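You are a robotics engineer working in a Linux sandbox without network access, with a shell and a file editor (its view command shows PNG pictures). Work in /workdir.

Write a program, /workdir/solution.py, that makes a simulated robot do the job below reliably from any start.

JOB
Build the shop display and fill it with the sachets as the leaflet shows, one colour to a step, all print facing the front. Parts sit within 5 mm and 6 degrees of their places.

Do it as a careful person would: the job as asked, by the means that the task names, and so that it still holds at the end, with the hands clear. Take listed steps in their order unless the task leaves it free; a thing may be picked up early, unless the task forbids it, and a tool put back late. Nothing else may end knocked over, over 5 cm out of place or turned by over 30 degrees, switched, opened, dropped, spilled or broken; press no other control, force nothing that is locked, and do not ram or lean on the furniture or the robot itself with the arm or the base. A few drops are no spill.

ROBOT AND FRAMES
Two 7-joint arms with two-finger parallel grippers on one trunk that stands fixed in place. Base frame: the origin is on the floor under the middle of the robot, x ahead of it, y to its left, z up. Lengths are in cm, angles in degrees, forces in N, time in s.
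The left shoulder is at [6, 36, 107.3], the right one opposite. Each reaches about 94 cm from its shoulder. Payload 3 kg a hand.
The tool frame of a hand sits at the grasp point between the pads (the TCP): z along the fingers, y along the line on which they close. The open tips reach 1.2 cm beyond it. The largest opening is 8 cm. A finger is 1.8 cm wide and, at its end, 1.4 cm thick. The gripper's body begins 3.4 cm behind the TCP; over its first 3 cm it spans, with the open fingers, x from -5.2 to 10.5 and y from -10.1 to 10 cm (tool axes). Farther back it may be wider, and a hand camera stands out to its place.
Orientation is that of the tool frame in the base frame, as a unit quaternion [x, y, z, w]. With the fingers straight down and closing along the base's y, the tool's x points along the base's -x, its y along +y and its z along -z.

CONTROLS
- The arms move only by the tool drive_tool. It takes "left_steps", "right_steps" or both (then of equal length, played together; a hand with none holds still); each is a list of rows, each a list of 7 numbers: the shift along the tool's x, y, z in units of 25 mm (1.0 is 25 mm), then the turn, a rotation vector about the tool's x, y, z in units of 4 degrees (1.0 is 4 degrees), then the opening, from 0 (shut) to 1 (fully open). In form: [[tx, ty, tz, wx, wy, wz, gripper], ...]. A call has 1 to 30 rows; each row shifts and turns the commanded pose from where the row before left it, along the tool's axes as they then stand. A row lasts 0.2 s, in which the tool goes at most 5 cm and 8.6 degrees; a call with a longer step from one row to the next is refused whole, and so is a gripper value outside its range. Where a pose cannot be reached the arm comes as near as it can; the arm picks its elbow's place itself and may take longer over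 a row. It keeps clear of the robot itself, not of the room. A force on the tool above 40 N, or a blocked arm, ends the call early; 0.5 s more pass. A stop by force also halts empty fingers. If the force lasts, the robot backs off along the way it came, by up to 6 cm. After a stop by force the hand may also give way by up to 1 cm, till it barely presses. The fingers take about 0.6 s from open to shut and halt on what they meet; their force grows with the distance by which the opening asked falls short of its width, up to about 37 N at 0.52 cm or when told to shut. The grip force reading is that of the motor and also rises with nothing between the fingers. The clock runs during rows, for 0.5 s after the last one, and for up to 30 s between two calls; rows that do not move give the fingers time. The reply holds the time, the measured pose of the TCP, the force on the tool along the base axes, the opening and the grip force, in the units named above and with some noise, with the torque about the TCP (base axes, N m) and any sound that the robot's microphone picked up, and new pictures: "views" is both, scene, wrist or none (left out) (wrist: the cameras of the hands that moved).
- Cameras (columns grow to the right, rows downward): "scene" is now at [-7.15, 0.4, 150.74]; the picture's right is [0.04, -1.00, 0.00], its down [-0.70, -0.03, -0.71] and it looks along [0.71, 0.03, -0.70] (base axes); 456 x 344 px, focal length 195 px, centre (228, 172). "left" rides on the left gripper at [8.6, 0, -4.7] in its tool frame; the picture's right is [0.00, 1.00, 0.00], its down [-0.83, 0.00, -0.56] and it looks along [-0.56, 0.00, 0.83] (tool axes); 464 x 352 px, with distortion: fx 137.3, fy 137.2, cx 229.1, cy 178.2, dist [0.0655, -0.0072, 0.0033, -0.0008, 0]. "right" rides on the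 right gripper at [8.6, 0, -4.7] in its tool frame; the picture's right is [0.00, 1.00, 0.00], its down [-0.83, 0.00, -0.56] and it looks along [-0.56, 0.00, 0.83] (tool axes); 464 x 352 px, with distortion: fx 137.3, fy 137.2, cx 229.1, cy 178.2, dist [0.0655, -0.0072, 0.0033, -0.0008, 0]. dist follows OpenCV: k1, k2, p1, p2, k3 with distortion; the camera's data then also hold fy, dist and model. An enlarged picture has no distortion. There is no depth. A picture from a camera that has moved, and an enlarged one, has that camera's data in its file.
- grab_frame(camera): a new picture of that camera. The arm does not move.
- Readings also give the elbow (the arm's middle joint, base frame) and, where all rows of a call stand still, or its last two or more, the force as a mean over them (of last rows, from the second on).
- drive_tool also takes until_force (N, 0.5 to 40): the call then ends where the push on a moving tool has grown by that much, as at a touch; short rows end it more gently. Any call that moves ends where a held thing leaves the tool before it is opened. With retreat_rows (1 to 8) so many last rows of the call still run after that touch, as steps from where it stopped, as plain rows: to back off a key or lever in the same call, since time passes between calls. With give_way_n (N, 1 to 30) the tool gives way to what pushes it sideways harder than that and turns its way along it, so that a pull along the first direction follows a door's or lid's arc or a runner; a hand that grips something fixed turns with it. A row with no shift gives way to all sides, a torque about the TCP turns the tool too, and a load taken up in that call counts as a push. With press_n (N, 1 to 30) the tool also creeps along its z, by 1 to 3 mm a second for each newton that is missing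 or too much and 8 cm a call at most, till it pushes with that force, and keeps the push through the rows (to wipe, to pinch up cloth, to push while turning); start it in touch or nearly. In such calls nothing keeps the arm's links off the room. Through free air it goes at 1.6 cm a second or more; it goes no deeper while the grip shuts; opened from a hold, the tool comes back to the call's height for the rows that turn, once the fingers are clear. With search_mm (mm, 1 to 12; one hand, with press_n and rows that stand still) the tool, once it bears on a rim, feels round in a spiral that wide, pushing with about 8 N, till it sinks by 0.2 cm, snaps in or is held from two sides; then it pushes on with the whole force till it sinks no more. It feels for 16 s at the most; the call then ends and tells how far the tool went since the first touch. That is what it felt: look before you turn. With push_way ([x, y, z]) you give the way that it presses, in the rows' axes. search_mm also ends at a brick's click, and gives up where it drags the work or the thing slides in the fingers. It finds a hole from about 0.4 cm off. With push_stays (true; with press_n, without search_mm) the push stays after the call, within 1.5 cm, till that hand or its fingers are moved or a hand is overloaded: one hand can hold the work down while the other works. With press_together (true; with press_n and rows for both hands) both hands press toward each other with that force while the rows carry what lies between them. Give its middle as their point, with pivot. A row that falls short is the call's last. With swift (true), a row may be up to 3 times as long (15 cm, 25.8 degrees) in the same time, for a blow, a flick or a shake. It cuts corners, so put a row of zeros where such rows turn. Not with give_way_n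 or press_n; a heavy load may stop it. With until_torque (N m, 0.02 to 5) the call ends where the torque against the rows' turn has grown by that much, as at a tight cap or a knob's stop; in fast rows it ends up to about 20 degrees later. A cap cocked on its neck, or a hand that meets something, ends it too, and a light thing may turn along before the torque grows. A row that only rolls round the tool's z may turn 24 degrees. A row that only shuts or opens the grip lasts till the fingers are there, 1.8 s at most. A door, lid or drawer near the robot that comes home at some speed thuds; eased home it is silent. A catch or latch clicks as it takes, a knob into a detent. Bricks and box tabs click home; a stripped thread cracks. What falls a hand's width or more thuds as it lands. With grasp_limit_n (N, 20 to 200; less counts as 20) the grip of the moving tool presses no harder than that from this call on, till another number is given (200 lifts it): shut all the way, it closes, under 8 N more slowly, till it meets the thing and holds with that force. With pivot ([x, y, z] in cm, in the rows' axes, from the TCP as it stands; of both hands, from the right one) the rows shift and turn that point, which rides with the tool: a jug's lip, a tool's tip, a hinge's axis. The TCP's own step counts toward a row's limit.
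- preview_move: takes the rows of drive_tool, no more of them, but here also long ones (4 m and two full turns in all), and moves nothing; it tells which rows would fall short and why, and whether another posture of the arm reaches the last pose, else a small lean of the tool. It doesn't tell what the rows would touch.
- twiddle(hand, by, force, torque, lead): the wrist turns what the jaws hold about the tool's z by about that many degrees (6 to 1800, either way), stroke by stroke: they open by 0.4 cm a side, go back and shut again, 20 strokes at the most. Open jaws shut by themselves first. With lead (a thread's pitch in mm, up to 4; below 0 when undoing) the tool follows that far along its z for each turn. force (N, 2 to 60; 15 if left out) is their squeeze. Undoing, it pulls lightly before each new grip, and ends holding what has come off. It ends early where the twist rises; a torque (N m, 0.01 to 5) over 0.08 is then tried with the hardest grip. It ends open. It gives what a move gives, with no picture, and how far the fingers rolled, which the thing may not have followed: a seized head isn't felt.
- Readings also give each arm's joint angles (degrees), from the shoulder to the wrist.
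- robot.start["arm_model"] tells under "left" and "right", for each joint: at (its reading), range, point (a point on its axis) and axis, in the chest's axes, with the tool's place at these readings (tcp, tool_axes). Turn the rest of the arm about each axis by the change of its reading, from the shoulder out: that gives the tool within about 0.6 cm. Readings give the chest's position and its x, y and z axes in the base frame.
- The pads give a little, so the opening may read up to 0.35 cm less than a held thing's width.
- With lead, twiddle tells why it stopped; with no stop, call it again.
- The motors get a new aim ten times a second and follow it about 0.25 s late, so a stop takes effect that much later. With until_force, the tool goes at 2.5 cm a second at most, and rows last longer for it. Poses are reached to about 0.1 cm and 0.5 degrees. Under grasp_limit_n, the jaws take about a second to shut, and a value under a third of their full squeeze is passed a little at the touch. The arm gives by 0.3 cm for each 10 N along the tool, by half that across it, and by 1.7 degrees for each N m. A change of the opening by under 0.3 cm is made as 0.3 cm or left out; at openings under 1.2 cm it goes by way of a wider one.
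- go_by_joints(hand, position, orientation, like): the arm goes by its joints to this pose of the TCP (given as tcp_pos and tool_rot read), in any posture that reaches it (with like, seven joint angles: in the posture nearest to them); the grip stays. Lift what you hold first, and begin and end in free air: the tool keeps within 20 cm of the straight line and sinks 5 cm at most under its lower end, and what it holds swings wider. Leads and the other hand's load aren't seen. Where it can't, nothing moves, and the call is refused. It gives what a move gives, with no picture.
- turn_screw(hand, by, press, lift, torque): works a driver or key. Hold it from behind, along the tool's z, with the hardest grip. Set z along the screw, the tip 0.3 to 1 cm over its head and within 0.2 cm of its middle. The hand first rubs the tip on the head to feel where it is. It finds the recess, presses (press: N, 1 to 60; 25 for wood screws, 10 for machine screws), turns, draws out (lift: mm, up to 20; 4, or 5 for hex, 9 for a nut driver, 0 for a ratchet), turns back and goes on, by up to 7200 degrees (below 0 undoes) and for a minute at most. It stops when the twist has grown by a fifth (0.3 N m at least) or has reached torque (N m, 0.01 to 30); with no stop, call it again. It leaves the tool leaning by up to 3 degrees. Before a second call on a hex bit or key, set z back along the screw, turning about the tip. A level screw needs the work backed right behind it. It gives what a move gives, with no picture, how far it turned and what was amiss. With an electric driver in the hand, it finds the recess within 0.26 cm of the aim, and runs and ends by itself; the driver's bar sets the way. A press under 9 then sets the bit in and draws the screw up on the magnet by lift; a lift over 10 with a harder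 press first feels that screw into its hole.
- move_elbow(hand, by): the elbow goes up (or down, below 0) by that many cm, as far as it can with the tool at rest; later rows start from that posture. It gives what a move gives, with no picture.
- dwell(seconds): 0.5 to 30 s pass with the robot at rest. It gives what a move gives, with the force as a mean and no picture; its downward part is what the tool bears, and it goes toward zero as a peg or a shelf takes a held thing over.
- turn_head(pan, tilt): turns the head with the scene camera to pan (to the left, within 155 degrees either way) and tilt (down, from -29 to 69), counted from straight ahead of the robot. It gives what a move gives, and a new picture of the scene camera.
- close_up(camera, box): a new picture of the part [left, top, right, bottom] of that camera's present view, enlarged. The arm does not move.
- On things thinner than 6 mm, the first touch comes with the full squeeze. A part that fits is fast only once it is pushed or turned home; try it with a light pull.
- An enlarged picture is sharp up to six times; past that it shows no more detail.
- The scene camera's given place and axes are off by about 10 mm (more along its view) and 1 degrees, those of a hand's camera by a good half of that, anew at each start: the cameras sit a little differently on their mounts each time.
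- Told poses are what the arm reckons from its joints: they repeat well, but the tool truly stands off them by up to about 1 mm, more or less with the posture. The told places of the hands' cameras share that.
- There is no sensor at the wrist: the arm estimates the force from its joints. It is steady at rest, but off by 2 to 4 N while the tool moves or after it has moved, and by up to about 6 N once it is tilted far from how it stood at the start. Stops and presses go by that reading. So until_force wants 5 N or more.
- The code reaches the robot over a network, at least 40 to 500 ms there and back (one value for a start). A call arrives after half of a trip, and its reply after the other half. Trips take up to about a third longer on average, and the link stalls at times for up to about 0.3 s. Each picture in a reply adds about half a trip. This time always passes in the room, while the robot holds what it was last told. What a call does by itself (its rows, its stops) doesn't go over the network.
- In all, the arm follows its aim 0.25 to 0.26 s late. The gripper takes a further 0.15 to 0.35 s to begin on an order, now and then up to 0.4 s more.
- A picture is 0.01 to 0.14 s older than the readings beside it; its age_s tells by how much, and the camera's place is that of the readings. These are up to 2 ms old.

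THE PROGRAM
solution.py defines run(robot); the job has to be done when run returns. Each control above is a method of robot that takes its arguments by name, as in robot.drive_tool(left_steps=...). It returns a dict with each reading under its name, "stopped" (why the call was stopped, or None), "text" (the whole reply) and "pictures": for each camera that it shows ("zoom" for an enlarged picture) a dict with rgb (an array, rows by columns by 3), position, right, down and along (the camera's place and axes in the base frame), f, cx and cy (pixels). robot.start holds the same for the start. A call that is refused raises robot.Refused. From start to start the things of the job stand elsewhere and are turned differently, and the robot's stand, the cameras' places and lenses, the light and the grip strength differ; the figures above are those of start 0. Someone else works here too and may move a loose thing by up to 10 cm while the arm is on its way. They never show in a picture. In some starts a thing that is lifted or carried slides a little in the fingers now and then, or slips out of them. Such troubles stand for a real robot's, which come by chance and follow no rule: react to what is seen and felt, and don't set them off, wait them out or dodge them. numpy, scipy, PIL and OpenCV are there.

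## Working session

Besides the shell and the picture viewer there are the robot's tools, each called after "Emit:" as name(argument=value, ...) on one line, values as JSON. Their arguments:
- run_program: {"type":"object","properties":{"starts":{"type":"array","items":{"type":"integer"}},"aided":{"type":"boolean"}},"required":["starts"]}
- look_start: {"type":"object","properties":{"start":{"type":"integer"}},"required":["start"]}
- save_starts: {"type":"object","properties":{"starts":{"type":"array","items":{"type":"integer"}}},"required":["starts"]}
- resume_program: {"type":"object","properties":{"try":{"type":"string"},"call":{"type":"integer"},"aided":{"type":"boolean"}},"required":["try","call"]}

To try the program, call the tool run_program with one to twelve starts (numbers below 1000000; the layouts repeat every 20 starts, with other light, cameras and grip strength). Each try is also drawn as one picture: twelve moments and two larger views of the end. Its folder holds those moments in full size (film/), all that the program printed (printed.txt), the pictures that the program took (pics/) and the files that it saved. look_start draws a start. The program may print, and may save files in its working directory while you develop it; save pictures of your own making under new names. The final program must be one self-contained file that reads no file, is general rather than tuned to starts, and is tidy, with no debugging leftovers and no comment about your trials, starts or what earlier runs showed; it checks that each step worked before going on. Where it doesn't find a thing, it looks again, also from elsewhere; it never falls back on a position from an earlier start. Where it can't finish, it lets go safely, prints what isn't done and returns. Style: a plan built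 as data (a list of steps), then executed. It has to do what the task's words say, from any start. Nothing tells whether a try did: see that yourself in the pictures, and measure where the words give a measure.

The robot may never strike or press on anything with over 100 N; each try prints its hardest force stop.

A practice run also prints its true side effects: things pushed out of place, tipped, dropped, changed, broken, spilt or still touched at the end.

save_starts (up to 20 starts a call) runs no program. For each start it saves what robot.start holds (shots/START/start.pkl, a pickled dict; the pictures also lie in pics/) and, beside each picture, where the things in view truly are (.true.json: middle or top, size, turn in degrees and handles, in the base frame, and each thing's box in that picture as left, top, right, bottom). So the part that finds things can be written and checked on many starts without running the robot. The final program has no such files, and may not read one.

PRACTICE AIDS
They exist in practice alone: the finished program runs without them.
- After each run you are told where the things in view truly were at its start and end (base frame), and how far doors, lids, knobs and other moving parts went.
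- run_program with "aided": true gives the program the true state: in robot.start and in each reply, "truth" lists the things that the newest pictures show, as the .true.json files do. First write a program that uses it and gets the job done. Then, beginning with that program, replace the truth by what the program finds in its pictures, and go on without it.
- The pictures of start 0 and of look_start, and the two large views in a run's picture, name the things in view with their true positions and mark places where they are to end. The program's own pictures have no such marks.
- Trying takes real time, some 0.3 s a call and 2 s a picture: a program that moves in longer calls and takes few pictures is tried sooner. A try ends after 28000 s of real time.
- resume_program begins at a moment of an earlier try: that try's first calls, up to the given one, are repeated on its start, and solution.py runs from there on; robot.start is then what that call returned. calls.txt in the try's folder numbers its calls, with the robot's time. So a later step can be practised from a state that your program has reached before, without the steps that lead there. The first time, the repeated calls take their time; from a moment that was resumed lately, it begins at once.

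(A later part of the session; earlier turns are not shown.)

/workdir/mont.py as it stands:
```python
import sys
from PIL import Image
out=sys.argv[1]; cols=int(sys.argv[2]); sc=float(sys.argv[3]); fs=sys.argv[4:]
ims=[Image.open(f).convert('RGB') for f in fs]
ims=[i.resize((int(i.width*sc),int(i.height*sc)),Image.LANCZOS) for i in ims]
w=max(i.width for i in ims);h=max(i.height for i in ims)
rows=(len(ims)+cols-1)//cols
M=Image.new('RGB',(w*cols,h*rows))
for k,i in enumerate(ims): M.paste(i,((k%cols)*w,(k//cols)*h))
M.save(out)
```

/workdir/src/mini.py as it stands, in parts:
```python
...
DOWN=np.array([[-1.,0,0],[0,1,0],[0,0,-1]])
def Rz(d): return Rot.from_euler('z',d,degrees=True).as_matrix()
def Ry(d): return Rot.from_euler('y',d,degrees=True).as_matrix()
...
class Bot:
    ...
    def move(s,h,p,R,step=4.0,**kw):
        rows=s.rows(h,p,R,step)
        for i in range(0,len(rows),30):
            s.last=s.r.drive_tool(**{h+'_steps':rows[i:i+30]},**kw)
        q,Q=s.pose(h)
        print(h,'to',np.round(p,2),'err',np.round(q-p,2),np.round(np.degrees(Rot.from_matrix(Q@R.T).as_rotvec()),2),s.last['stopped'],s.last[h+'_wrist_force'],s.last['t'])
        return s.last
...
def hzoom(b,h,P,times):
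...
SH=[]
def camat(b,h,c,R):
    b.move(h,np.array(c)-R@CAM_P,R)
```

View /workdir/pics/m.png

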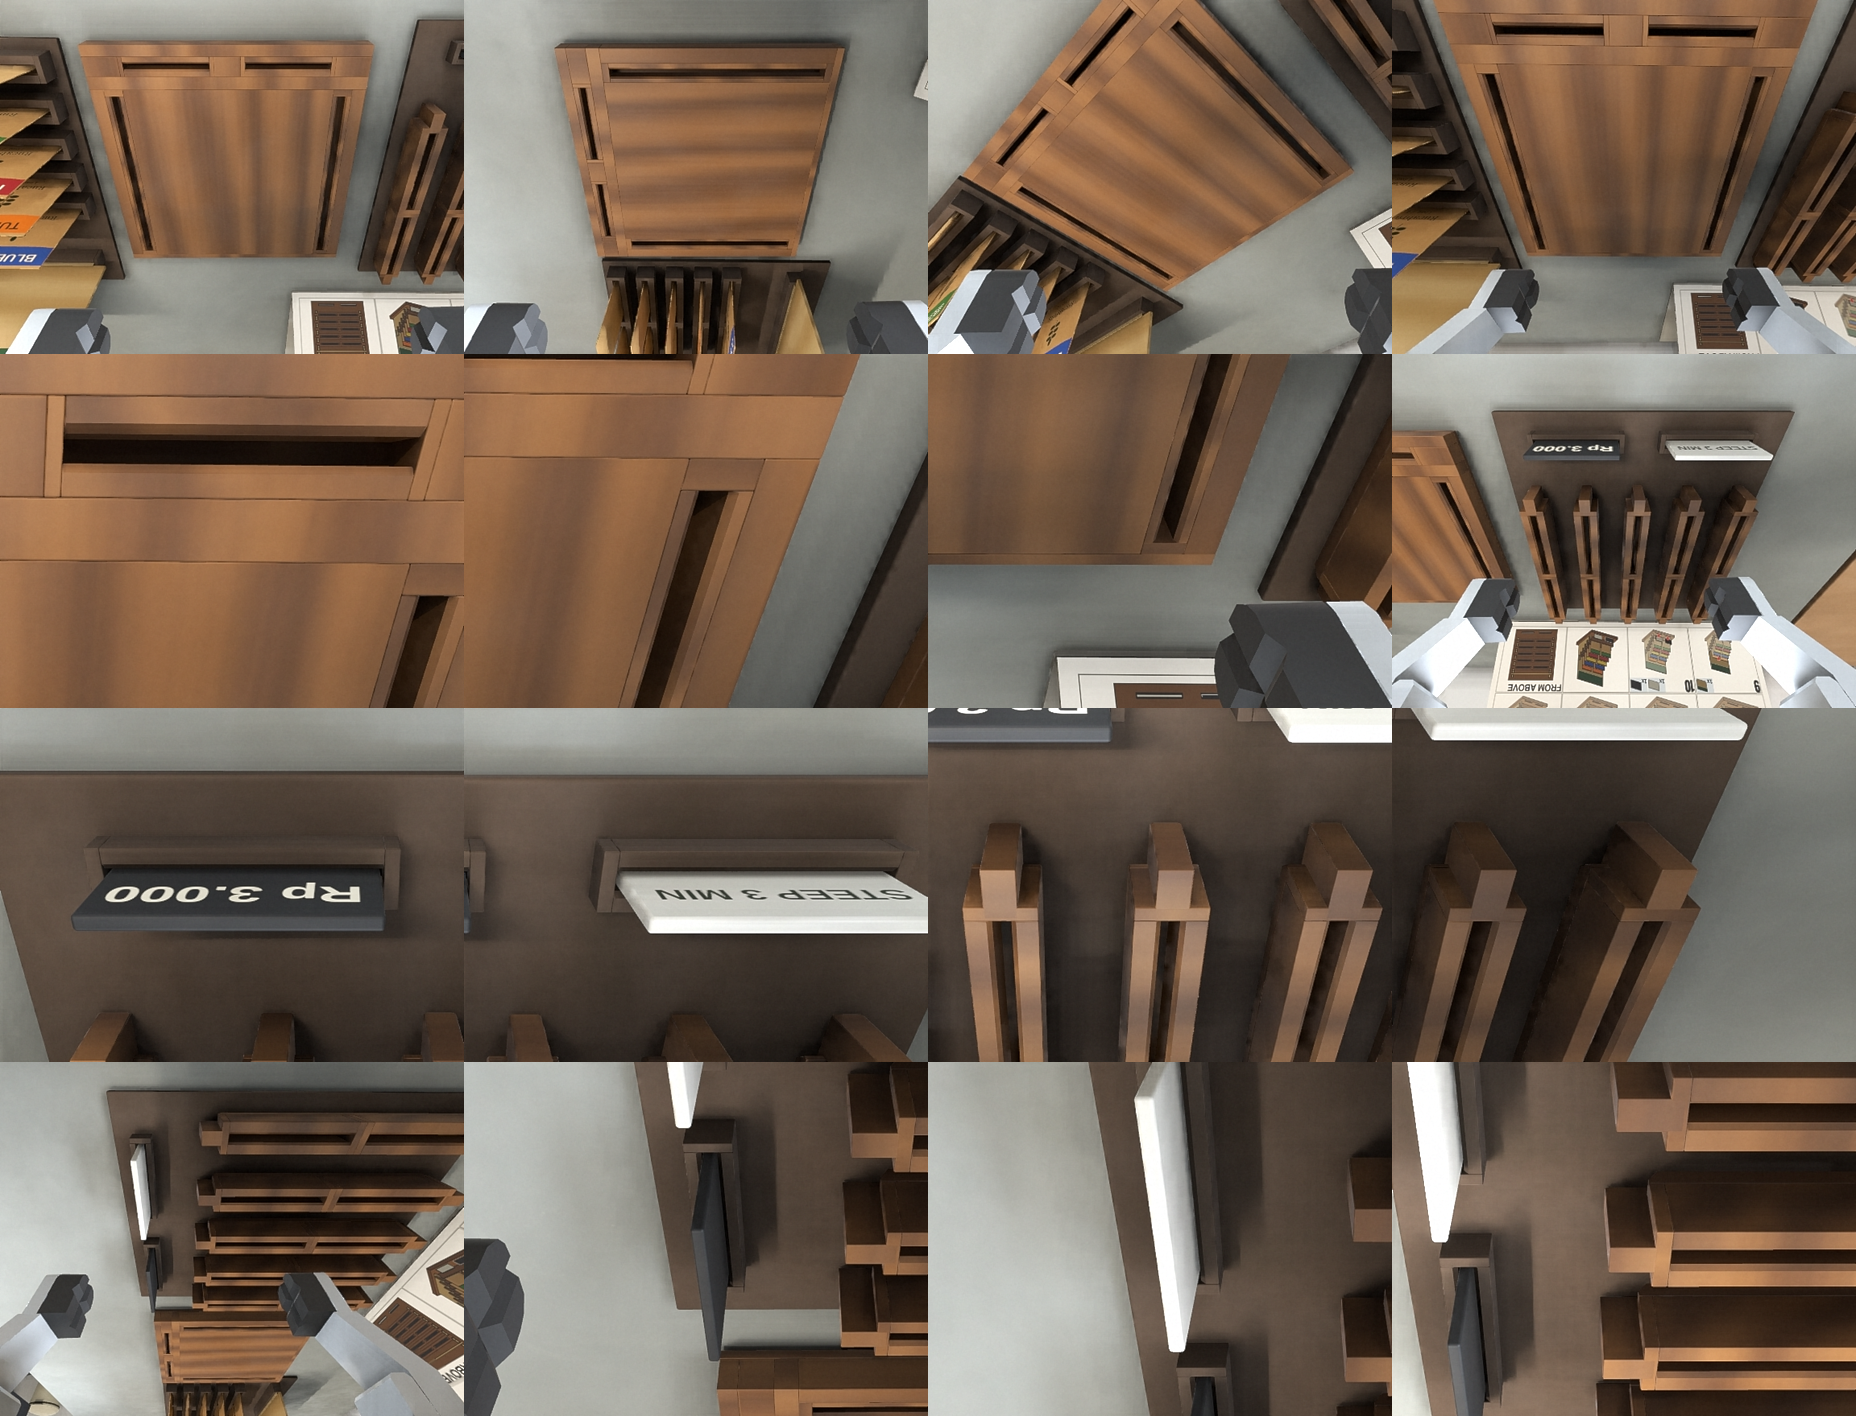

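View /workdir/pics/m2.png

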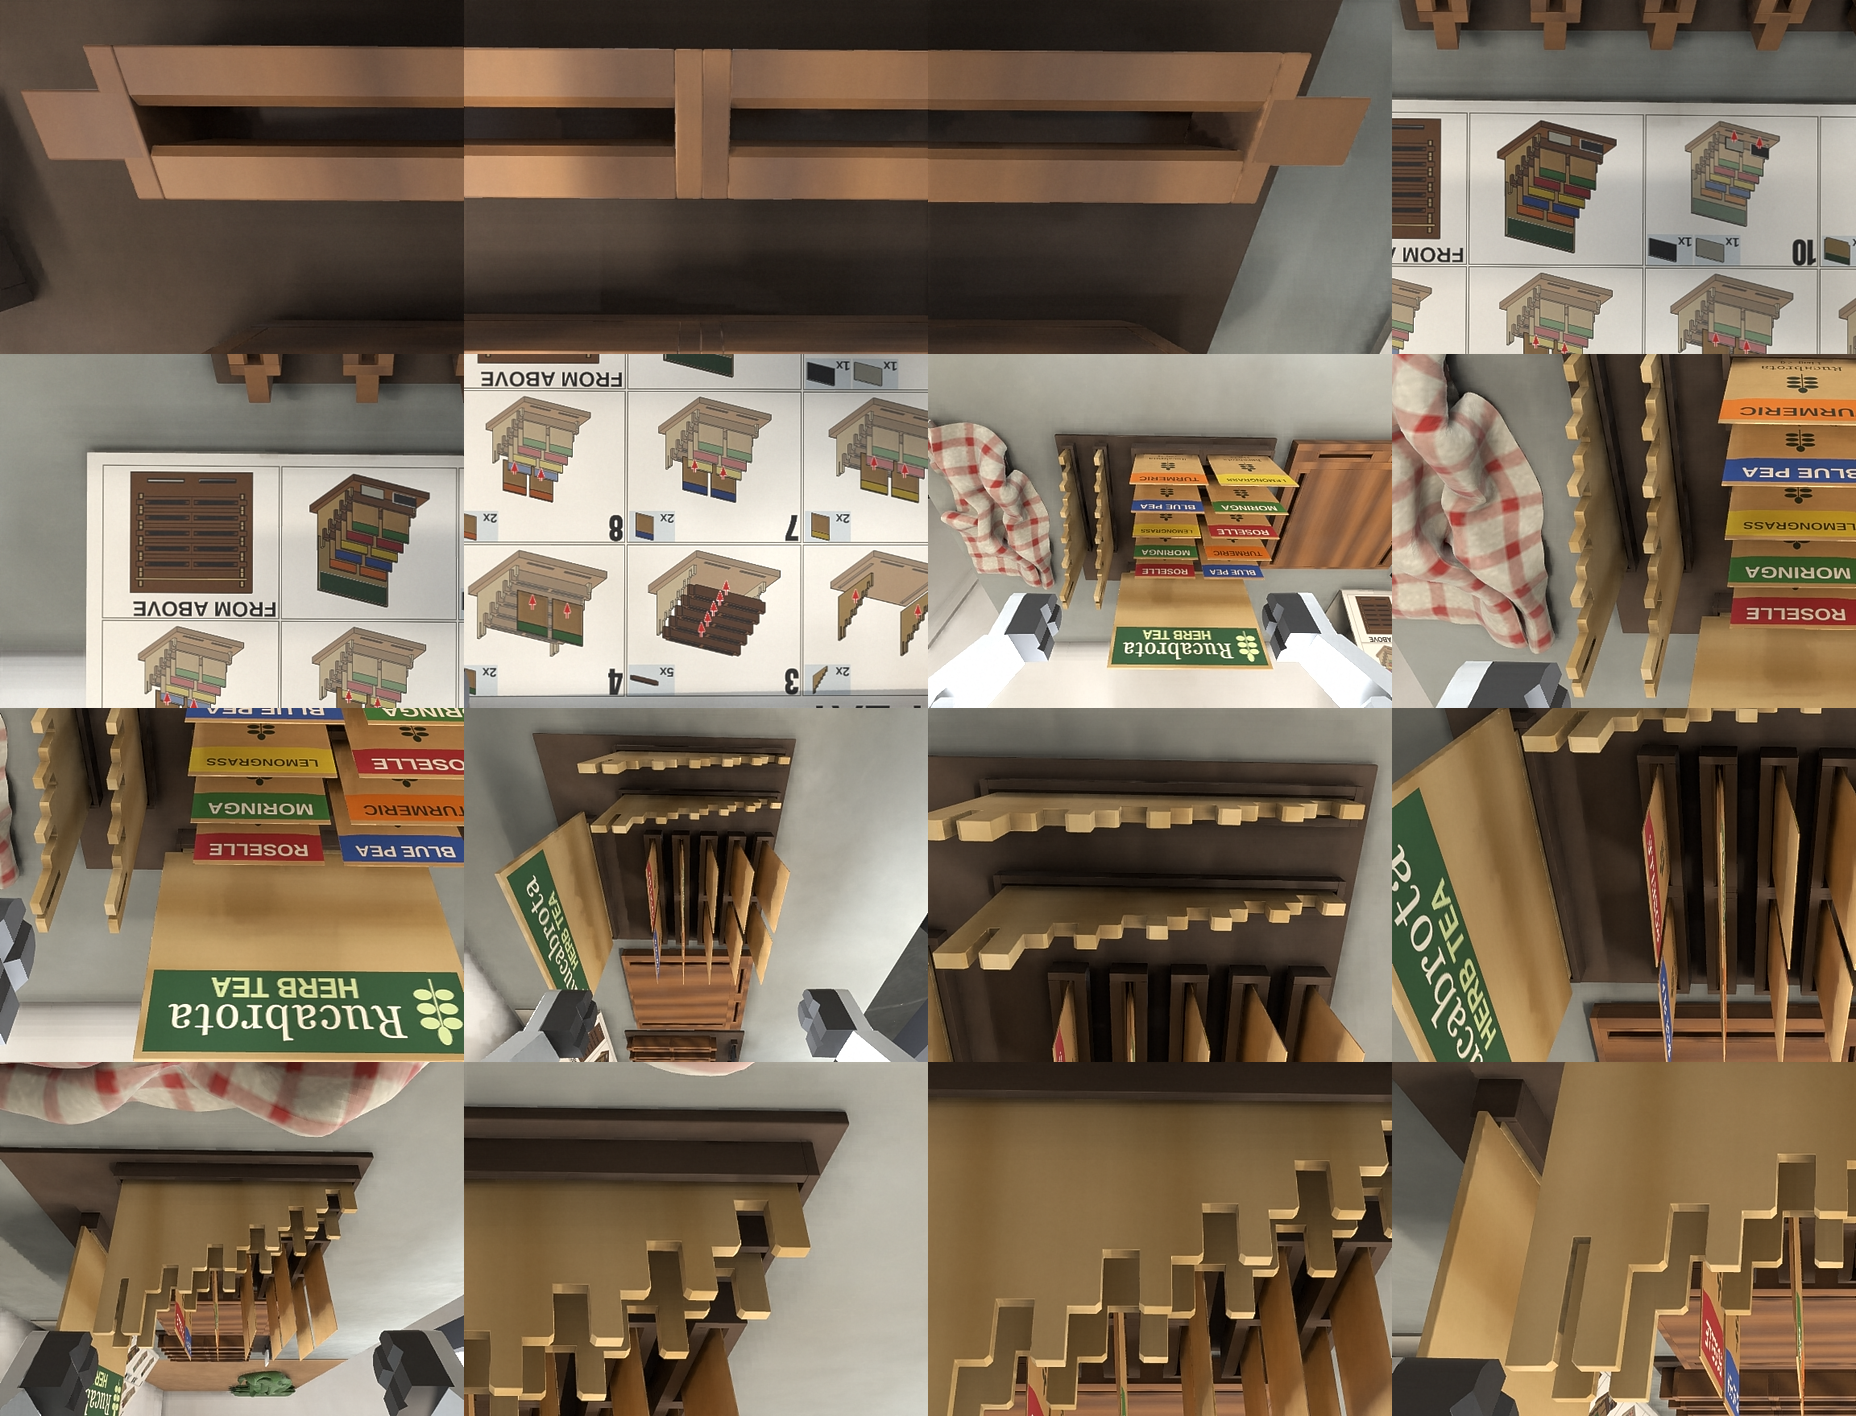

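View /workdir/pics/m3.png

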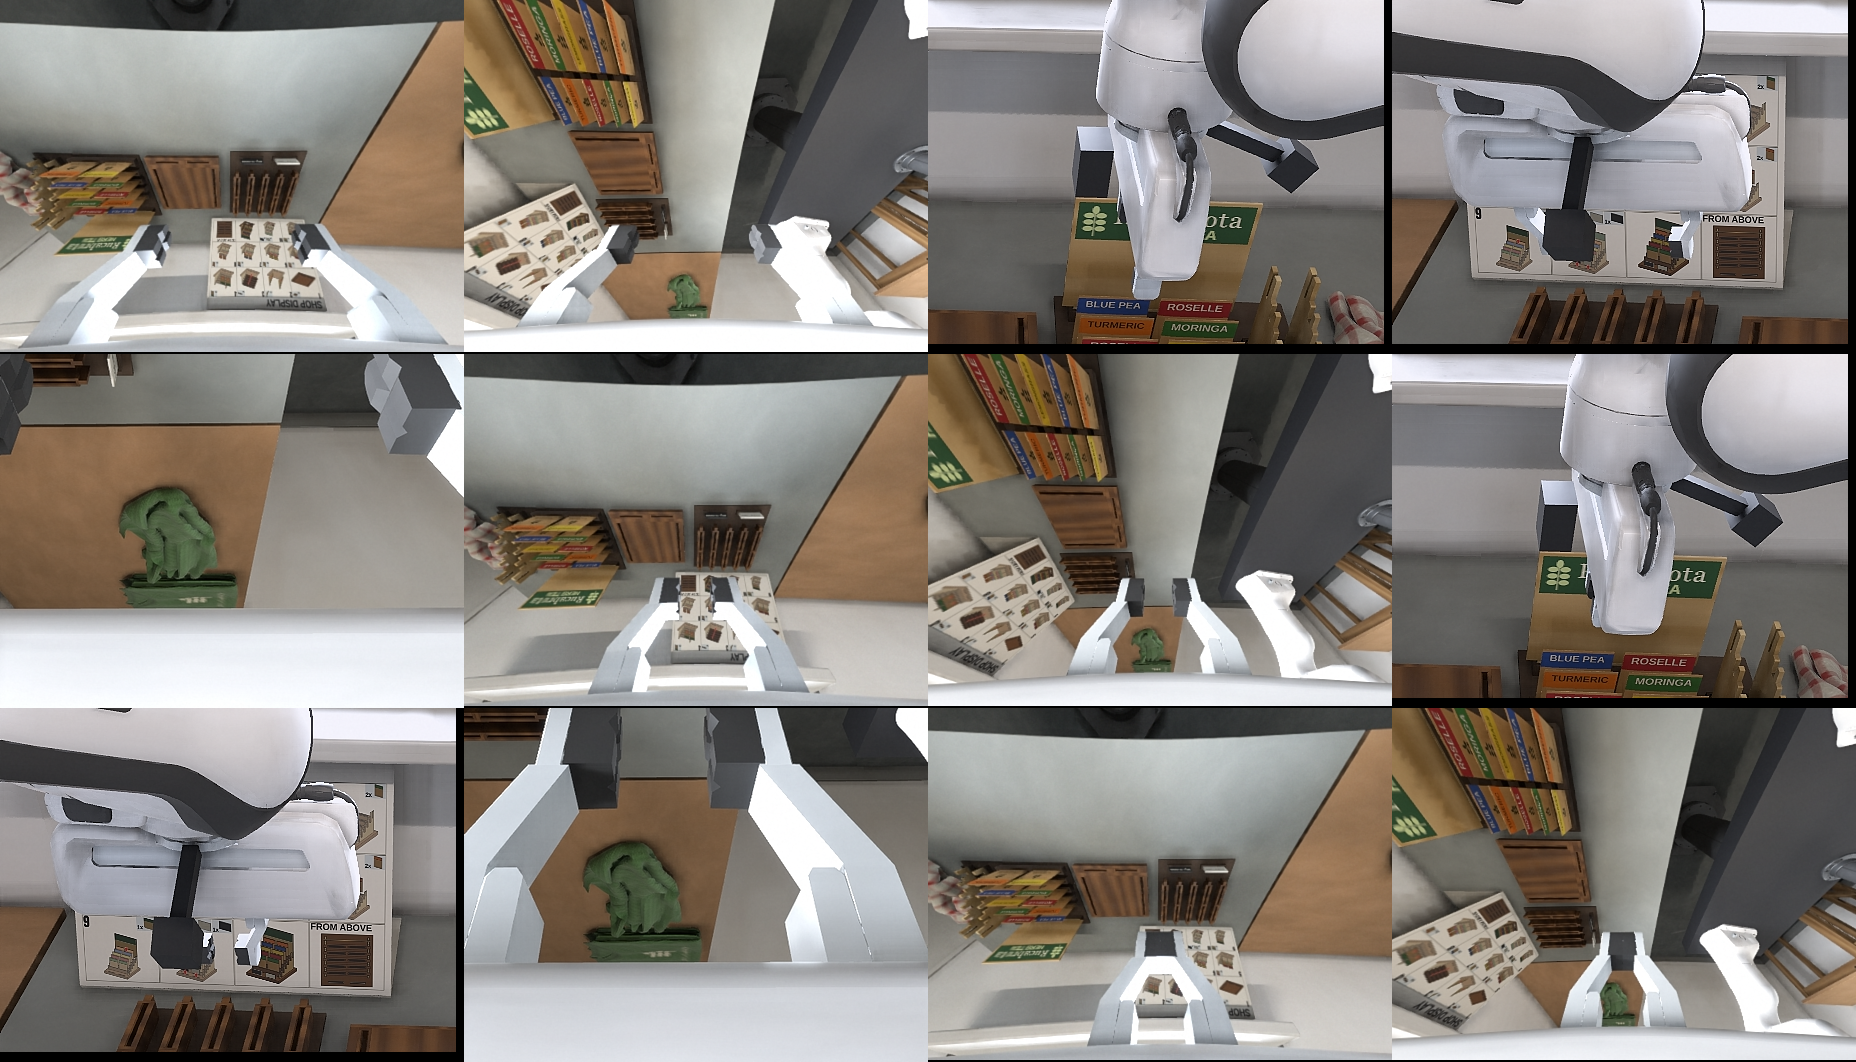

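```bash
cd /workdir; cat > src/meas.py <<'E'
import pickle,numpy as np,cv2
from scipy.optimize import least_squares
from scipy.spatial.transform import Rotation as Rot
np.set_printoptions(precision=2,suppress=True,linewidth=150)
S=pickle.load(open('/workdir/runs/006_start0/shots.pkl','rb'))
def cam(s,d):
    R=np.array([s['right'],s['down'],s['along']]).T
    R=Rot.from_matrix(R).as_matrix()
    return s['position']+R@d[:3],R@Rot.from_rotvec(np.radians(d[3:6])).as_matrix()
def rays(s,d,uv):
    c,R=cam(s,d); uv=np.atleast_2d(np.array(uv,float))
    v=np.c_[(uv[:,0]+.5-s['cx'])/s['f'],(uv[:,1]+.5-s['cy'])/s['f'],np.ones(len(uv))]@R.T
    return c,v/np.linalg.norm(v,axis=1)[:,None]
if __name__=='__main__':
    sift=cv2.SIFT_create(contrastThreshold=0.02)
    F=[]
    for s in S:
        g=cv2.cvtColor(s['rgb'],cv2.COLOR_RGB2GRAY)
        a=cv2.AffineFeature_create(sift,2); k,d=a.detectAndCompute(g,None)
        F.append((np.array([q.pt for q in k])-.25,d))
    out={}
    for h in ('left','right'):
        idx=[i for i,s in enumerate(S[:36]) if s['hand']==h and len(F[i][0])>5]
        M=[]
        def res(i,j,a,b,d):
            c1,v1=rays(S[i],d,a); c2,v2=rays(S[j],d,b); t=c2-c1; t/=np.linalg.norm(t)
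            n1=np.cross(t,v1); n2=np.cross(t,v2)
            return (n1*v2).sum(1)/np.sqrt((n1**2).sum(1)/S[j]['f']**2+(n2**2).sum(1)/S[i]['f']**2)
        for i in idx:
            for j in idx:
                if j<=i or np.linalg.norm(S[i]['position']-S[j]['position'])<3: continue
                m=cv2.BFMatcher().knnMatch(F[i][1],F[j][1],k=2)
                m=[a for a,b in m if a.distance<.75*b.distance]
                if len(m)<4: continue
                a=F[i][0][[q.queryIdx for q in m]]; b=F[j][0][[q.trainIdx for q in m]]
                r=res(i,j,a,b,np.zeros(6)); ok=abs(r)<.04*min(S[i]['f'],S[j]['f'])
                if ok.sum()>=6 and ok.mean()>.3: M.append((i,j,a[ok][:60],b[ok][:60]))
        print([(i,j,len(a)) for i,j,a,b in M])
        d=np.zeros(6)
        for fs in (5,2,.7):
            o=least_squares(lambda d:np.concatenate([res(*m,d) for m in M]+[d*.5]),d,loss='cauchy',f_scale=fs); d=o.x
        print(h,d,np.median(abs(o.fun)),np.sqrt(np.diag(np.linalg.inv(o.jac.T@o.jac))))
        out[h]=d
    pickle.dump(out,open('/workdir/src/he0.pkl','wb'))
E
time python3 src/meas.py
```

```text
[(0, 1, 60), (0, 2, 60), (0, 3, 60), (0, 4, 26), (0, 5, 17), (0, 6, 33), (0, 7, 60), (0, 12, 60), (0, 20, 39), (0, 21, 50), (1, 2, 60), (1, 3, 57), (1, 4, 12), (1, 12, 60), (1, 13, 21), (2, 3, 60), (2, 4, 31), (2, 5, 22), (2, 6, 27), (2, 12, 45), (3, 7, 60), (3, 12, 32), (4, 15, 12), (5, 9, 19), (6, 21, 16), (7, 12, 60), (7, 20, 60), (7, 21, 60), (7, 22, 60), (8, 16, 10), (9, 14, 6), (11, 14, 13), (11, 16, 19), (11, 17, 37), (12, 21, 41)]
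left [-0.19  0.36  0.56 -0.3   0.18  0.4 ] 0.6239162270497581 [0.02 0.05 0.06 0.06 0.05 0.03]
[(23, 26, 60), (23, 28, 60), (23, 29, 60), (23, 30, 24), (23, 31, 60), (24, 27, 25), (24, 30, 60), (24, 31, 46), (25, 26, 60), (25, 28, 60), (25, 29, 60), (25, 30, 31), (25, 31, 60), (26, 29, 60), (26, 31, 29), (28, 29, 60), (28, 30, 37), (28, 31, 60)]
right [ 0.19  0.54 -0.38  0.04 -0.44  0.75] 0.4967591951993739 [0.06 1.3  1.87 0.07 0.11 0.14]
real	0m26.056s
user	0m47.863s
sys	0m1.424s
```

```bash
cd /workdir; cat > src/meas2.py <<'E'
from meas import *
HE=pickle.load(open('/workdir/src/he0.pkl','rb'))
def tri(*obs):
    A=np.zeros((3,3));b=np.zeros(3);L=[]
    for i,u,v in obs:
        c,d=rays(S[i],HE[S[i]['hand']],[u,v]); P=np.eye(3)-np.outer(d[0],d[0]); A+=P;b+=P@c;L.append((P,c))
    x=np.linalg.solve(A,b); return x,round(max(np.linalg.norm(P@(x-c)) for P,c in L),2)
def onp(i,u,v,ax,val):
    c,d=rays(S[i],HE[S[i]['hand']],[u,v]); d=d[0]; return c+d*(val-c[ax])/d[ax]
def rect(ids,o,ex,ey,xr,yr,k=50):
    xs=xr[0]+(np.arange(int((xr[1]-xr[0])*k)))/k; ys=yr[1]-(np.arange(int((yr[1]-yr[0])*k)))/k
    X,Y=np.meshgrid(xs,ys); P=np.array(o)+X[...,None]*np.array(ex)+Y[...,None]*np.array(ey)
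    out=np.zeros(X.shape+(3,),np.uint8)
    for i in ids:
        s=S[i];c,R=cam(s,HE[s['hand']]);q=(P-c)@R
        u=(q[...,0]/q[...,2]*s['f']+s['cx']-.5).astype('f4');v=(q[...,1]/q[...,2]*s['f']+s['cy']-.5).astype('f4')
        m=(u>0)&(v>0)&(u<s['rgb'].shape[1]-1)&(v<s['rgb'].shape[0]-1)
        out[m]=cv2.remap(s['rgb'],u,v,cv2.INTER_CUBIC)[m]
    out=(255*(out/255.)**.7).astype('u1')
    for x in range(int(np.ceil(xr[0])),int(xr[1])+1):
        for y in range(int(np.ceil(yr[0])),int(yr[1])+1):
            cv2.circle(out,(int((x-xr[0])*k),int((yr[1]-y)*k)),1,(0,255,255),-1)
    return out[...,::-1]
if __name__=='__main__':
    print('base',tri((0,79,45),(1,134,255)),tri((0,373,46),(1,92,47)),tri((0,336,257),(1,381,47)),tri((0,128,256),(1,334,256)))
    print('railtenon',tri((10,473-2-464+0+0+473-73,0+869-708),(7,1672-1392+0,0+501-354)))
    print('tray R',tri((23,1055-928,435-354),(26,795-464,738-708),(32,373,1156-1062)),tri((23,1084-928,580-354),(26,534-464,733-708)),tri((23,1276-928,438-354),(26,751-464,944-708)))
    print('header',tri((23,1107-928,668-354),(26,496-464,866-708)),tri((23,1124-928,574-354),(26,585-464,813-708)))
    print('side top back',tri((24,1572-1392,697-354),(26,578-464,772-708),(35,1505-1392,1369-1062)),'front',tri((27,1364-928,817-708),(33,810-464,1256-1062)))
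    a=np.radians(-.9)
    cv2.imwrite('/workdir/pics/r1.png',rect([32,33,34,35],[71.6,-39.9,72.6],[np.cos(a),np.sin(a),0],[0,0,1],(-10,10),(-1,14),60))
    cv2.imwrite('/workdir/pics/r2.png',rect([0,3,4,5,6],[73.6,2.7,74],[1,0,0],[0,1,0],(-13,13),(-2,13),60))
E
cd src; python3 meas2.py
```

```text
base (array([61.78, -8.91, 73.73]), np.float64(0.01)) (array([61.96, 14.73, 73.72]), np.float64(0.02)) (array([85.46, 14.71, 73.87]), np.float64(0.01)) (array([ 86.21, -10.31,  72.65]), np.float64(0.0))
railtenon (array([57.14, 28.21, 91.2 ]), np.float64(0.01))
tray R (array([ 61.1 , -40.76,  72.91]), np.float64(0.16)) (array([ 89.16, -41.6 ,  73.71]), np.float64(0.01)) (array([ 62.37, -10.7 ,  73.02]), np.float64(0.47))
header (array([ 85.75, -34.05,  90.77]), np.float64(0.23)) (array([ 85.21, -33.53,  75.63]), np.float64(0.24))
side top back (array([ 80.48, -39.69,  85.99]), np.float64(0.41)) front (array([ 62.38, -38.7 ,  76.74]), np.float64(0.01))
```

View /workdir/pics/r1.png

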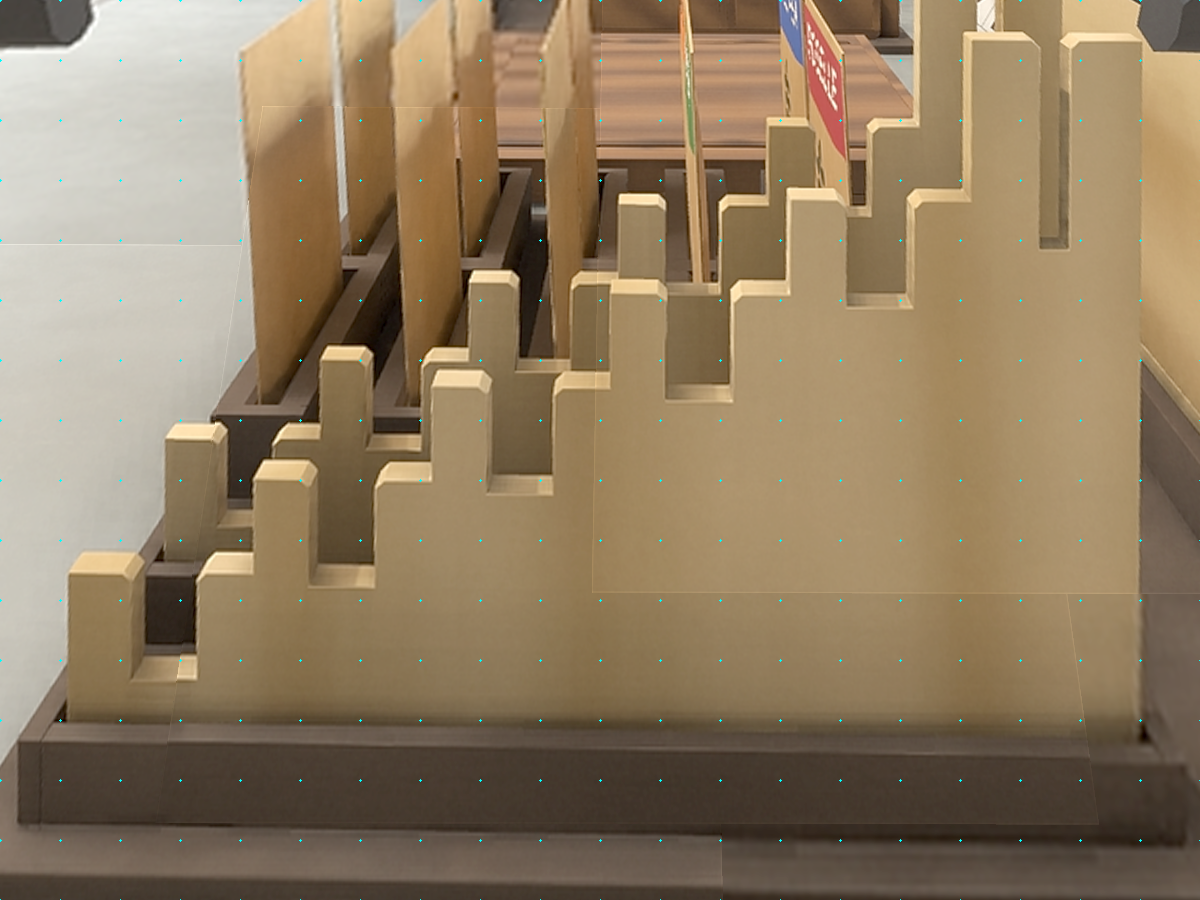

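View /workdir/pics/r2.png

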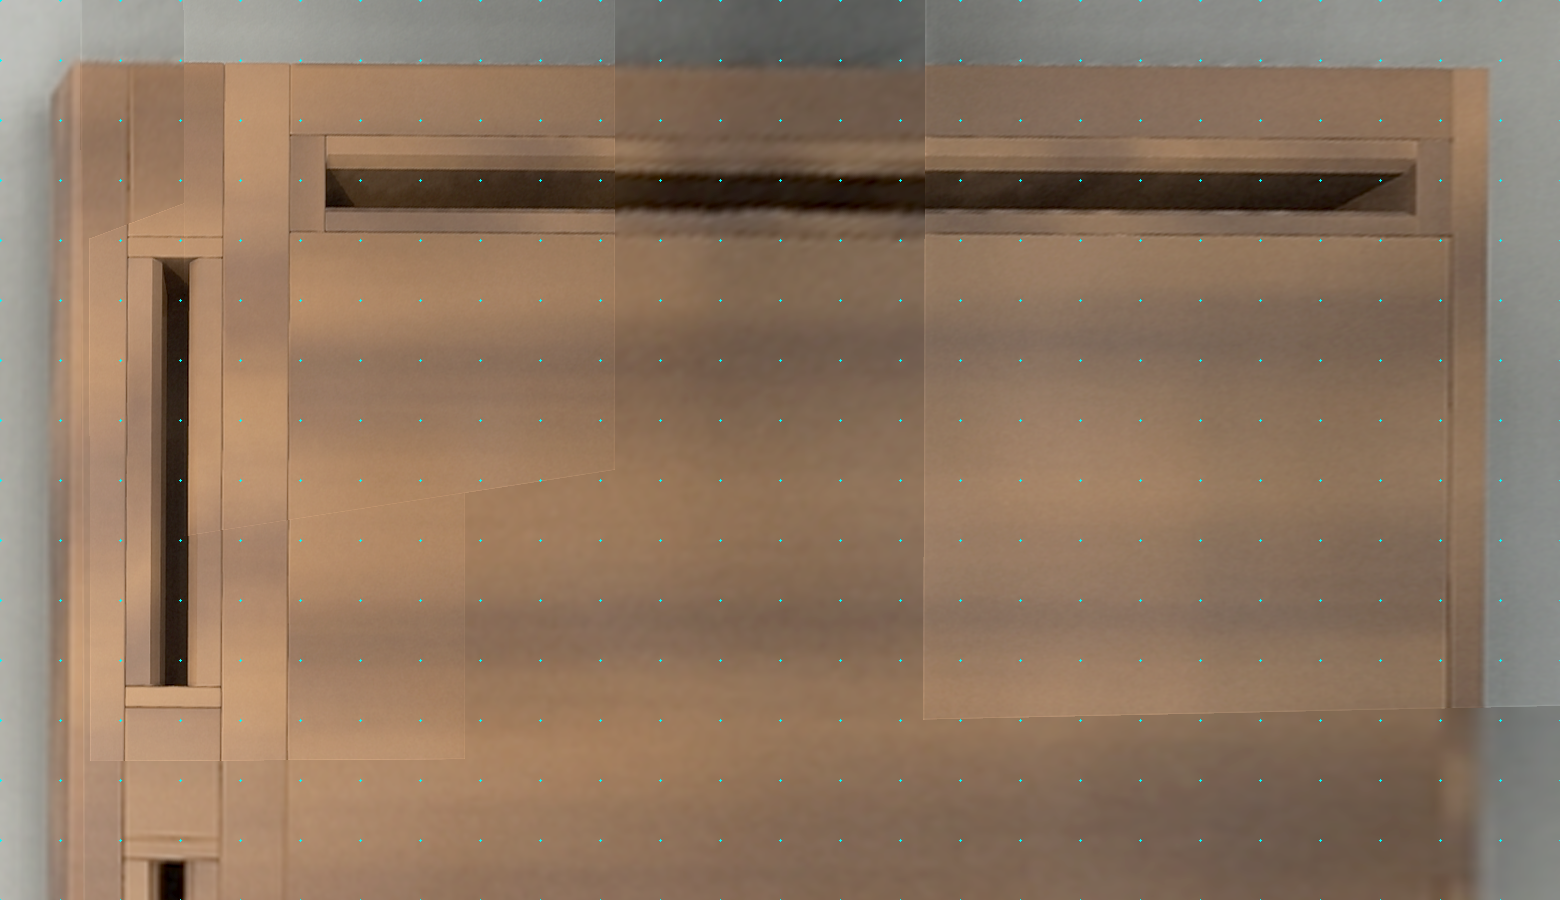

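```bash
cd /workdir; cat src/mini.py > solution.py; cat >> solution.py <<'E'
def run(robot):
    b=Bot(robot)
    b.move('left',[45,45,110],DOWN)
    b.move('right',[50,-40,105],DOWN)
    for c,R,T in [([66,-22,106],DOWN,[[85,-13,86],[85,-31,86]]),([80,-40,106],Rz(90)@DOWN,[[82,-30,84],[82,-14,82]]),([58,-22,106],DOWN,[]),([70,-8,106],Rz(-60)@DOWN,[[82,-14,82],[66,-14,76]]),([40,-22,106],DOWN,[]),([38,-22,88],Ry(-30)@DOWN,[[63,-17,78],[63,-33,77]])]:
        camat(b,'right',c,R)
        if T: hzoom(b,'right',[76,-24,80],1.8)
        for P in T: hzoom(b,'right',P,3.5)
    pickle.dump(SH,open('shots.pkl','wb'))
    b.g['right']=0.0
    b.move('right',[52,-22,82],Ry(-30)@DOWN)
    b.move('right',[58,-21.6,74.4],Ry(-30)@DOWN)
    r=b.move('right',[63,-21.6,74.4],Ry(-30)@DOWN,step=.3,until_force=14); print(r['text'])
    b.move('right',[52,-22,82],Ry(-30)@DOWN)
    b.move('right',[52,2.7,95],DOWN)
    b.g['right']=0.7
    b.move('right',[70,2.7,95],DOWN)
    b.move('right',[70,2.7,77],DOWN)
    r=b.move('right',[70,2.7,74],DOWN,step=.2,until_force=6)
    r=robot.drive_tool(right_steps=[[0]*6+[.7]]*3+[[.16,0,0,0,0,0,.7]]*20,press_n=12); b.last=r; print(r['text'])
    b.move('right',[60,2.7,90],DOWN)
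    r=robot.grab_frame(camera='right')
    print([t['name'] for t in r['truth']] if isinstance(r['truth'],list) else r['truth'])
    b.move('right',[50,-12,100],DOWN)
    r=robot.preview_move(right_steps=[[-14,-9,4,0,0,0,1],[-.4,0,0,0,0,0,1],[-.4,0,0,0,0,0,1],[-.4,0,0,0,0,0,1]]); print(r['text'],r.keys())
    camat(b,'left',[56,30,90],DOWN)
    r=robot.close_up(camera='left',box=[190,110,270,160]);print([t['name'] for t in r['truth']])
E
```

```text
(no output)
```

Emit:
run_program(starts=[0], aided=true)

```text
start 0: the program ran to its end; ended at 51 s after 35 calls; force stops 0; side effects: none; picture: runs/007_start0/film.png
truly, at the start (base frame, cm): display base middle [73.6, 2.7, 73.0], turned -90.0 degrees; stepped side middle [71.7, -35.2, 79.0], turned -91.0 degrees; stepped side middle [71.6, -39.6, 79.0], turned -91.0 degrees; pocket rail middle [78.0, 40.7, 74.0], turned 0.0 degrees; pocket rail middle [78.0, 35.7, 74.0], turned 0.0 degrees; pocket rail middle [77.9, 30.7, 74.0], turned 0.0 degrees; pocket rail middle [77.9, 25.7, 74.0], turned 0.0 degrees; pocket rail middle [77.9, 20.7, 74.0], turned 0.0 degrees; moringa sachet middle [73.9, -26.4, 77.8], turned -91.0 degrees; moringa sachet middle [66.8, -16.8, 77.8], turned -91.0 degrees; roselle sachet middle [77.5, -26.4, 77.8], turned -91.0 degrees; roselle sachet middle [70.4, -16.9, 77.8], turned -91.0 degrees; lemongrass sachet middle [63.2, -16.8, 77.8], turned -91.0 degrees; lemongrass sachet middle [70.3, -26.3, 77.8], turned -91.0 degrees; blue pea sachet middle [66.7, -26.2, 77.8], turned -91.0 degrees; blue pea sachet middle [77.6, -17.0, 77.8], turned -91.0 degrees
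truly, at the end (base frame, cm): display base middle [65.5, 3.8, 73.0], turned -90.0 degrees; stepped side middle [73.3, -35.4, 79.0], turned -93.0 degrees; stepped side middle [73.1, -39.8, 79.0], turned -93.0 degrees; pocket rail middle [78.0, 40.7, 74.0], turned 0.0 degrees; pocket rail middle [78.0, 35.7, 74.0], turned 0.0 degrees; pocket rail middle [77.9, 30.7, 74.0], turned 0.0 degrees; pocket rail middle [77.9, 25.7, 74.0], turned 0.0 degrees; pocket rail middle [77.9, 20.7, 74.0], turned 0.0 degrees; moringa sachet middle [75.6, -26.6, 77.8], turned -93.0 degrees; moringa sachet middle [68.8, -16.9, 77.8], turned -93.0 degrees; roselle sachet middle [79.2, -26.7, 77.8], turned -93.0 degrees; roselle sachet middle [72.4, -17.0, 77.8], turned -93.0 degrees; lemongrass sachet middle [66.2, -16.8, 77.8], turned -93.0 degrees; lemongrass sachet middle [72.0, -26.4, 77.8], turned -93.0 degrees; blue pea sachet middle [68.4, -26.2, 77.8], turned -93.0 degrees; blue pea sachet middle [79.6, -17.4, 77.8], turned -93.0 degrees
 to [52.   2.7 95. ] err [-0.06 -0.04  0.08] [-0.11  0.34  0.11] None [1.1, -0.9, -1.6] 32.6
right to [70.   2.7 95. ] err [ 0.05 -0.01  0.04] [-0.11 -0.11  0.34] None [0.2, -0.5, -1.8] 34.4
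right to [70.   2.7 77. ] err [0.03 0.15 0.07] [ 0.   -0.11 -0.23] None [-0.2, 0.1, -0.7] 36.0
right to [70.   2.7 74. ] err [-0.01  0.03  1.35] [ 0.11  0.   -0.34] stopped in row 11 (right hand): the force on the tool changed by as much as was asked; the commanded pose now lies on the row's line, as far along as the tool got [0.0, 0.4, 0.6] 39.0
t: 44.2
left_tcp_pos: [45.0, 44.92, 109.97]
left_tool_rot: [0.0, 1.0, 0.0, 0.0]
left_wrist_force: [-2.0, 0.2, 1.5]
left_wrist_torque: [-0.06, -0.26, 0.1]
left_width: 8.0
left_grasp_force: 0.1
left_joint angles: [-3.0, -27.6, -8.9, 141.8, -4.5, 65.6, -9.1]
left_elbow: [-1.5, 36.9, 139.1]
right_tcp_pos: [62.64, 2.74, 75.32]
right_tool_rot: [0.003, 1.0, 0.001, 0.008]
right_wrist_force: [11.3, -0.7, 15.5]
right_wrist_torque: [-0.18, 0.28, 0.33]
right_width: 5.59
right_grasp_force: 0.1
right_joint angles: [-113.9, -59.6, 142.3, 89.5, 45.8, 46.4, 10.1]
right_elbow: [23.01, -10.11, 117.71]
right joints allow a turn about the tool's z of: [110.0, -230.0]
chest position: [-0.03, 0.01, 107.3]
chest axes: [[1.0, 0.0, 0.0001], [0.0, 1.0, 0.0], [-0.0001, 0.0, 1.0]]
head pan, tilt: [2.4, 44.4]
right to [60.   2.7 90. ] err [-0.4   0.01 -1.06] [ 0.23  0.57 -0.11] None [-0.2, 0.6, -0.4] 45.7
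['display base', 'stepped side', 'stepped side', 'pocket rail', 'pocket rail', 'pocket rail', 'pocket rail', 'pocket rail', 'moringa sachet', 'moringa sachet', 'roselle sachet', 'roselle sachet', 'lemongrass sachet', 'lemongrass sachet', 'blue pea sachet', 'blue pea sachet']
right to [ 50 -12 100] err [ 0.14 -0.06  0.11] [0.   0.46 0.34] None [-0.2, 0.4, -0.6] 48.1
right hand would fall short: row 3, 4 (row 3: joint 1 at its end (1 is at the shoulder); short by 0.9 cm and 0.0 degrees; no clear posture reaches the last pose from here; it does with the tool turned by [0.0, -30.0, 0.0] degrees about the base axes) dict_keys(['stopped', 'text', 'right hand would fall short', 'truth', 'pictures'])
left to [64.6 30.  85.3] err [ 0.02  0.1  -0.05] [0.11 0.23 0.  ] None [0.9, -0.5, 1.8] 50.7
['display base', 'stepped side', 'stepped side', 'pocket rail', 'pocket rail', 'pocket rail', 'pocket rail', 'pocket rail', 'moringa sachet', 'moringa sachet', 'roselle sachet', 'roselle sachet', 'lemongrass sachet', 'lemongrass sachet', 'blue pea sachet', 'blue pea sachet']
```

```bash
cd /workdir; sed -n 9,30p runs/007_start0/printed.txt | grep -v left_; python3 -c "
import pickle,numpy as np
from PIL import Image
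S=pickle.load(open('runs/007_start0/shots.pkl','rb'))
import os; os.makedirs('pics/s7',exist_ok=True)
for i,s in enumerate(S):
    Image.fromarray(s['rgb']).save(f'pics/s7/{i:02d}.png')
"; python3 mont.py pics/m.png 4 1 pics/s7/*.png; ls runs/007_start0/pics | tail -5; python3 mont.py pics/m2.png 1 2 runs/007_start0/pics/03[01]_right.png
```

```text
right to [ 52 -22  82] err [ 0.04 -0.07  0.11] [-0.03 -0.27  0.11] None [0.7, 0.7, -0.5] 23.3
right to [ 58.  -21.6  74.4] err [-0.1   0.06 -0.13] [-0.03 -0.16  0.11] None [0.6, 0.5, 0.2] 24.6
right to [ 63.  -21.6  74.4] err [0.08 0.11 0.06] [-0.1   0.34 -0.5 ] None [-4.6, 1.2, 1.6] 28.8
t: 28.8
right_tcp_pos: [63.08, -21.49, 74.46]
right_tool_rot: [0.004, 0.967, -0.002, 0.256]
right_wrist_force: [-4.6, 1.2, 1.6]
right_wrist_torque: [-0.23, 0.01, -0.13]
right_width: 0.0
right_grasp_force: 27.2
right_joint angles: [-134.2, -50.1, 142.0, 124.3, -43.6, -22.3, 71.9]
right_elbow: [29.51, -19.2, 122.59]
right joints allow a turn about the tool's z of: [90.0, -310.0]
chest position: [-0.03, 0.01, 107.3]
023_zoom.png
038_right.json
038_right.png
043_zoom.json
043_zoom.pngTraceback (most recent call last):
  File "/workdir/mont.py", line 4, in <module>
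    ims=[Image.open(f).convert('RGB') for f in fs]
         ~~~~~~~~~~^^^
    fp = builtins.open(filename, "rb")
FileNotFoundError: [Errno 2] No such file or directory: 'runs/007_start0/pics/03[01]_right.png'
```

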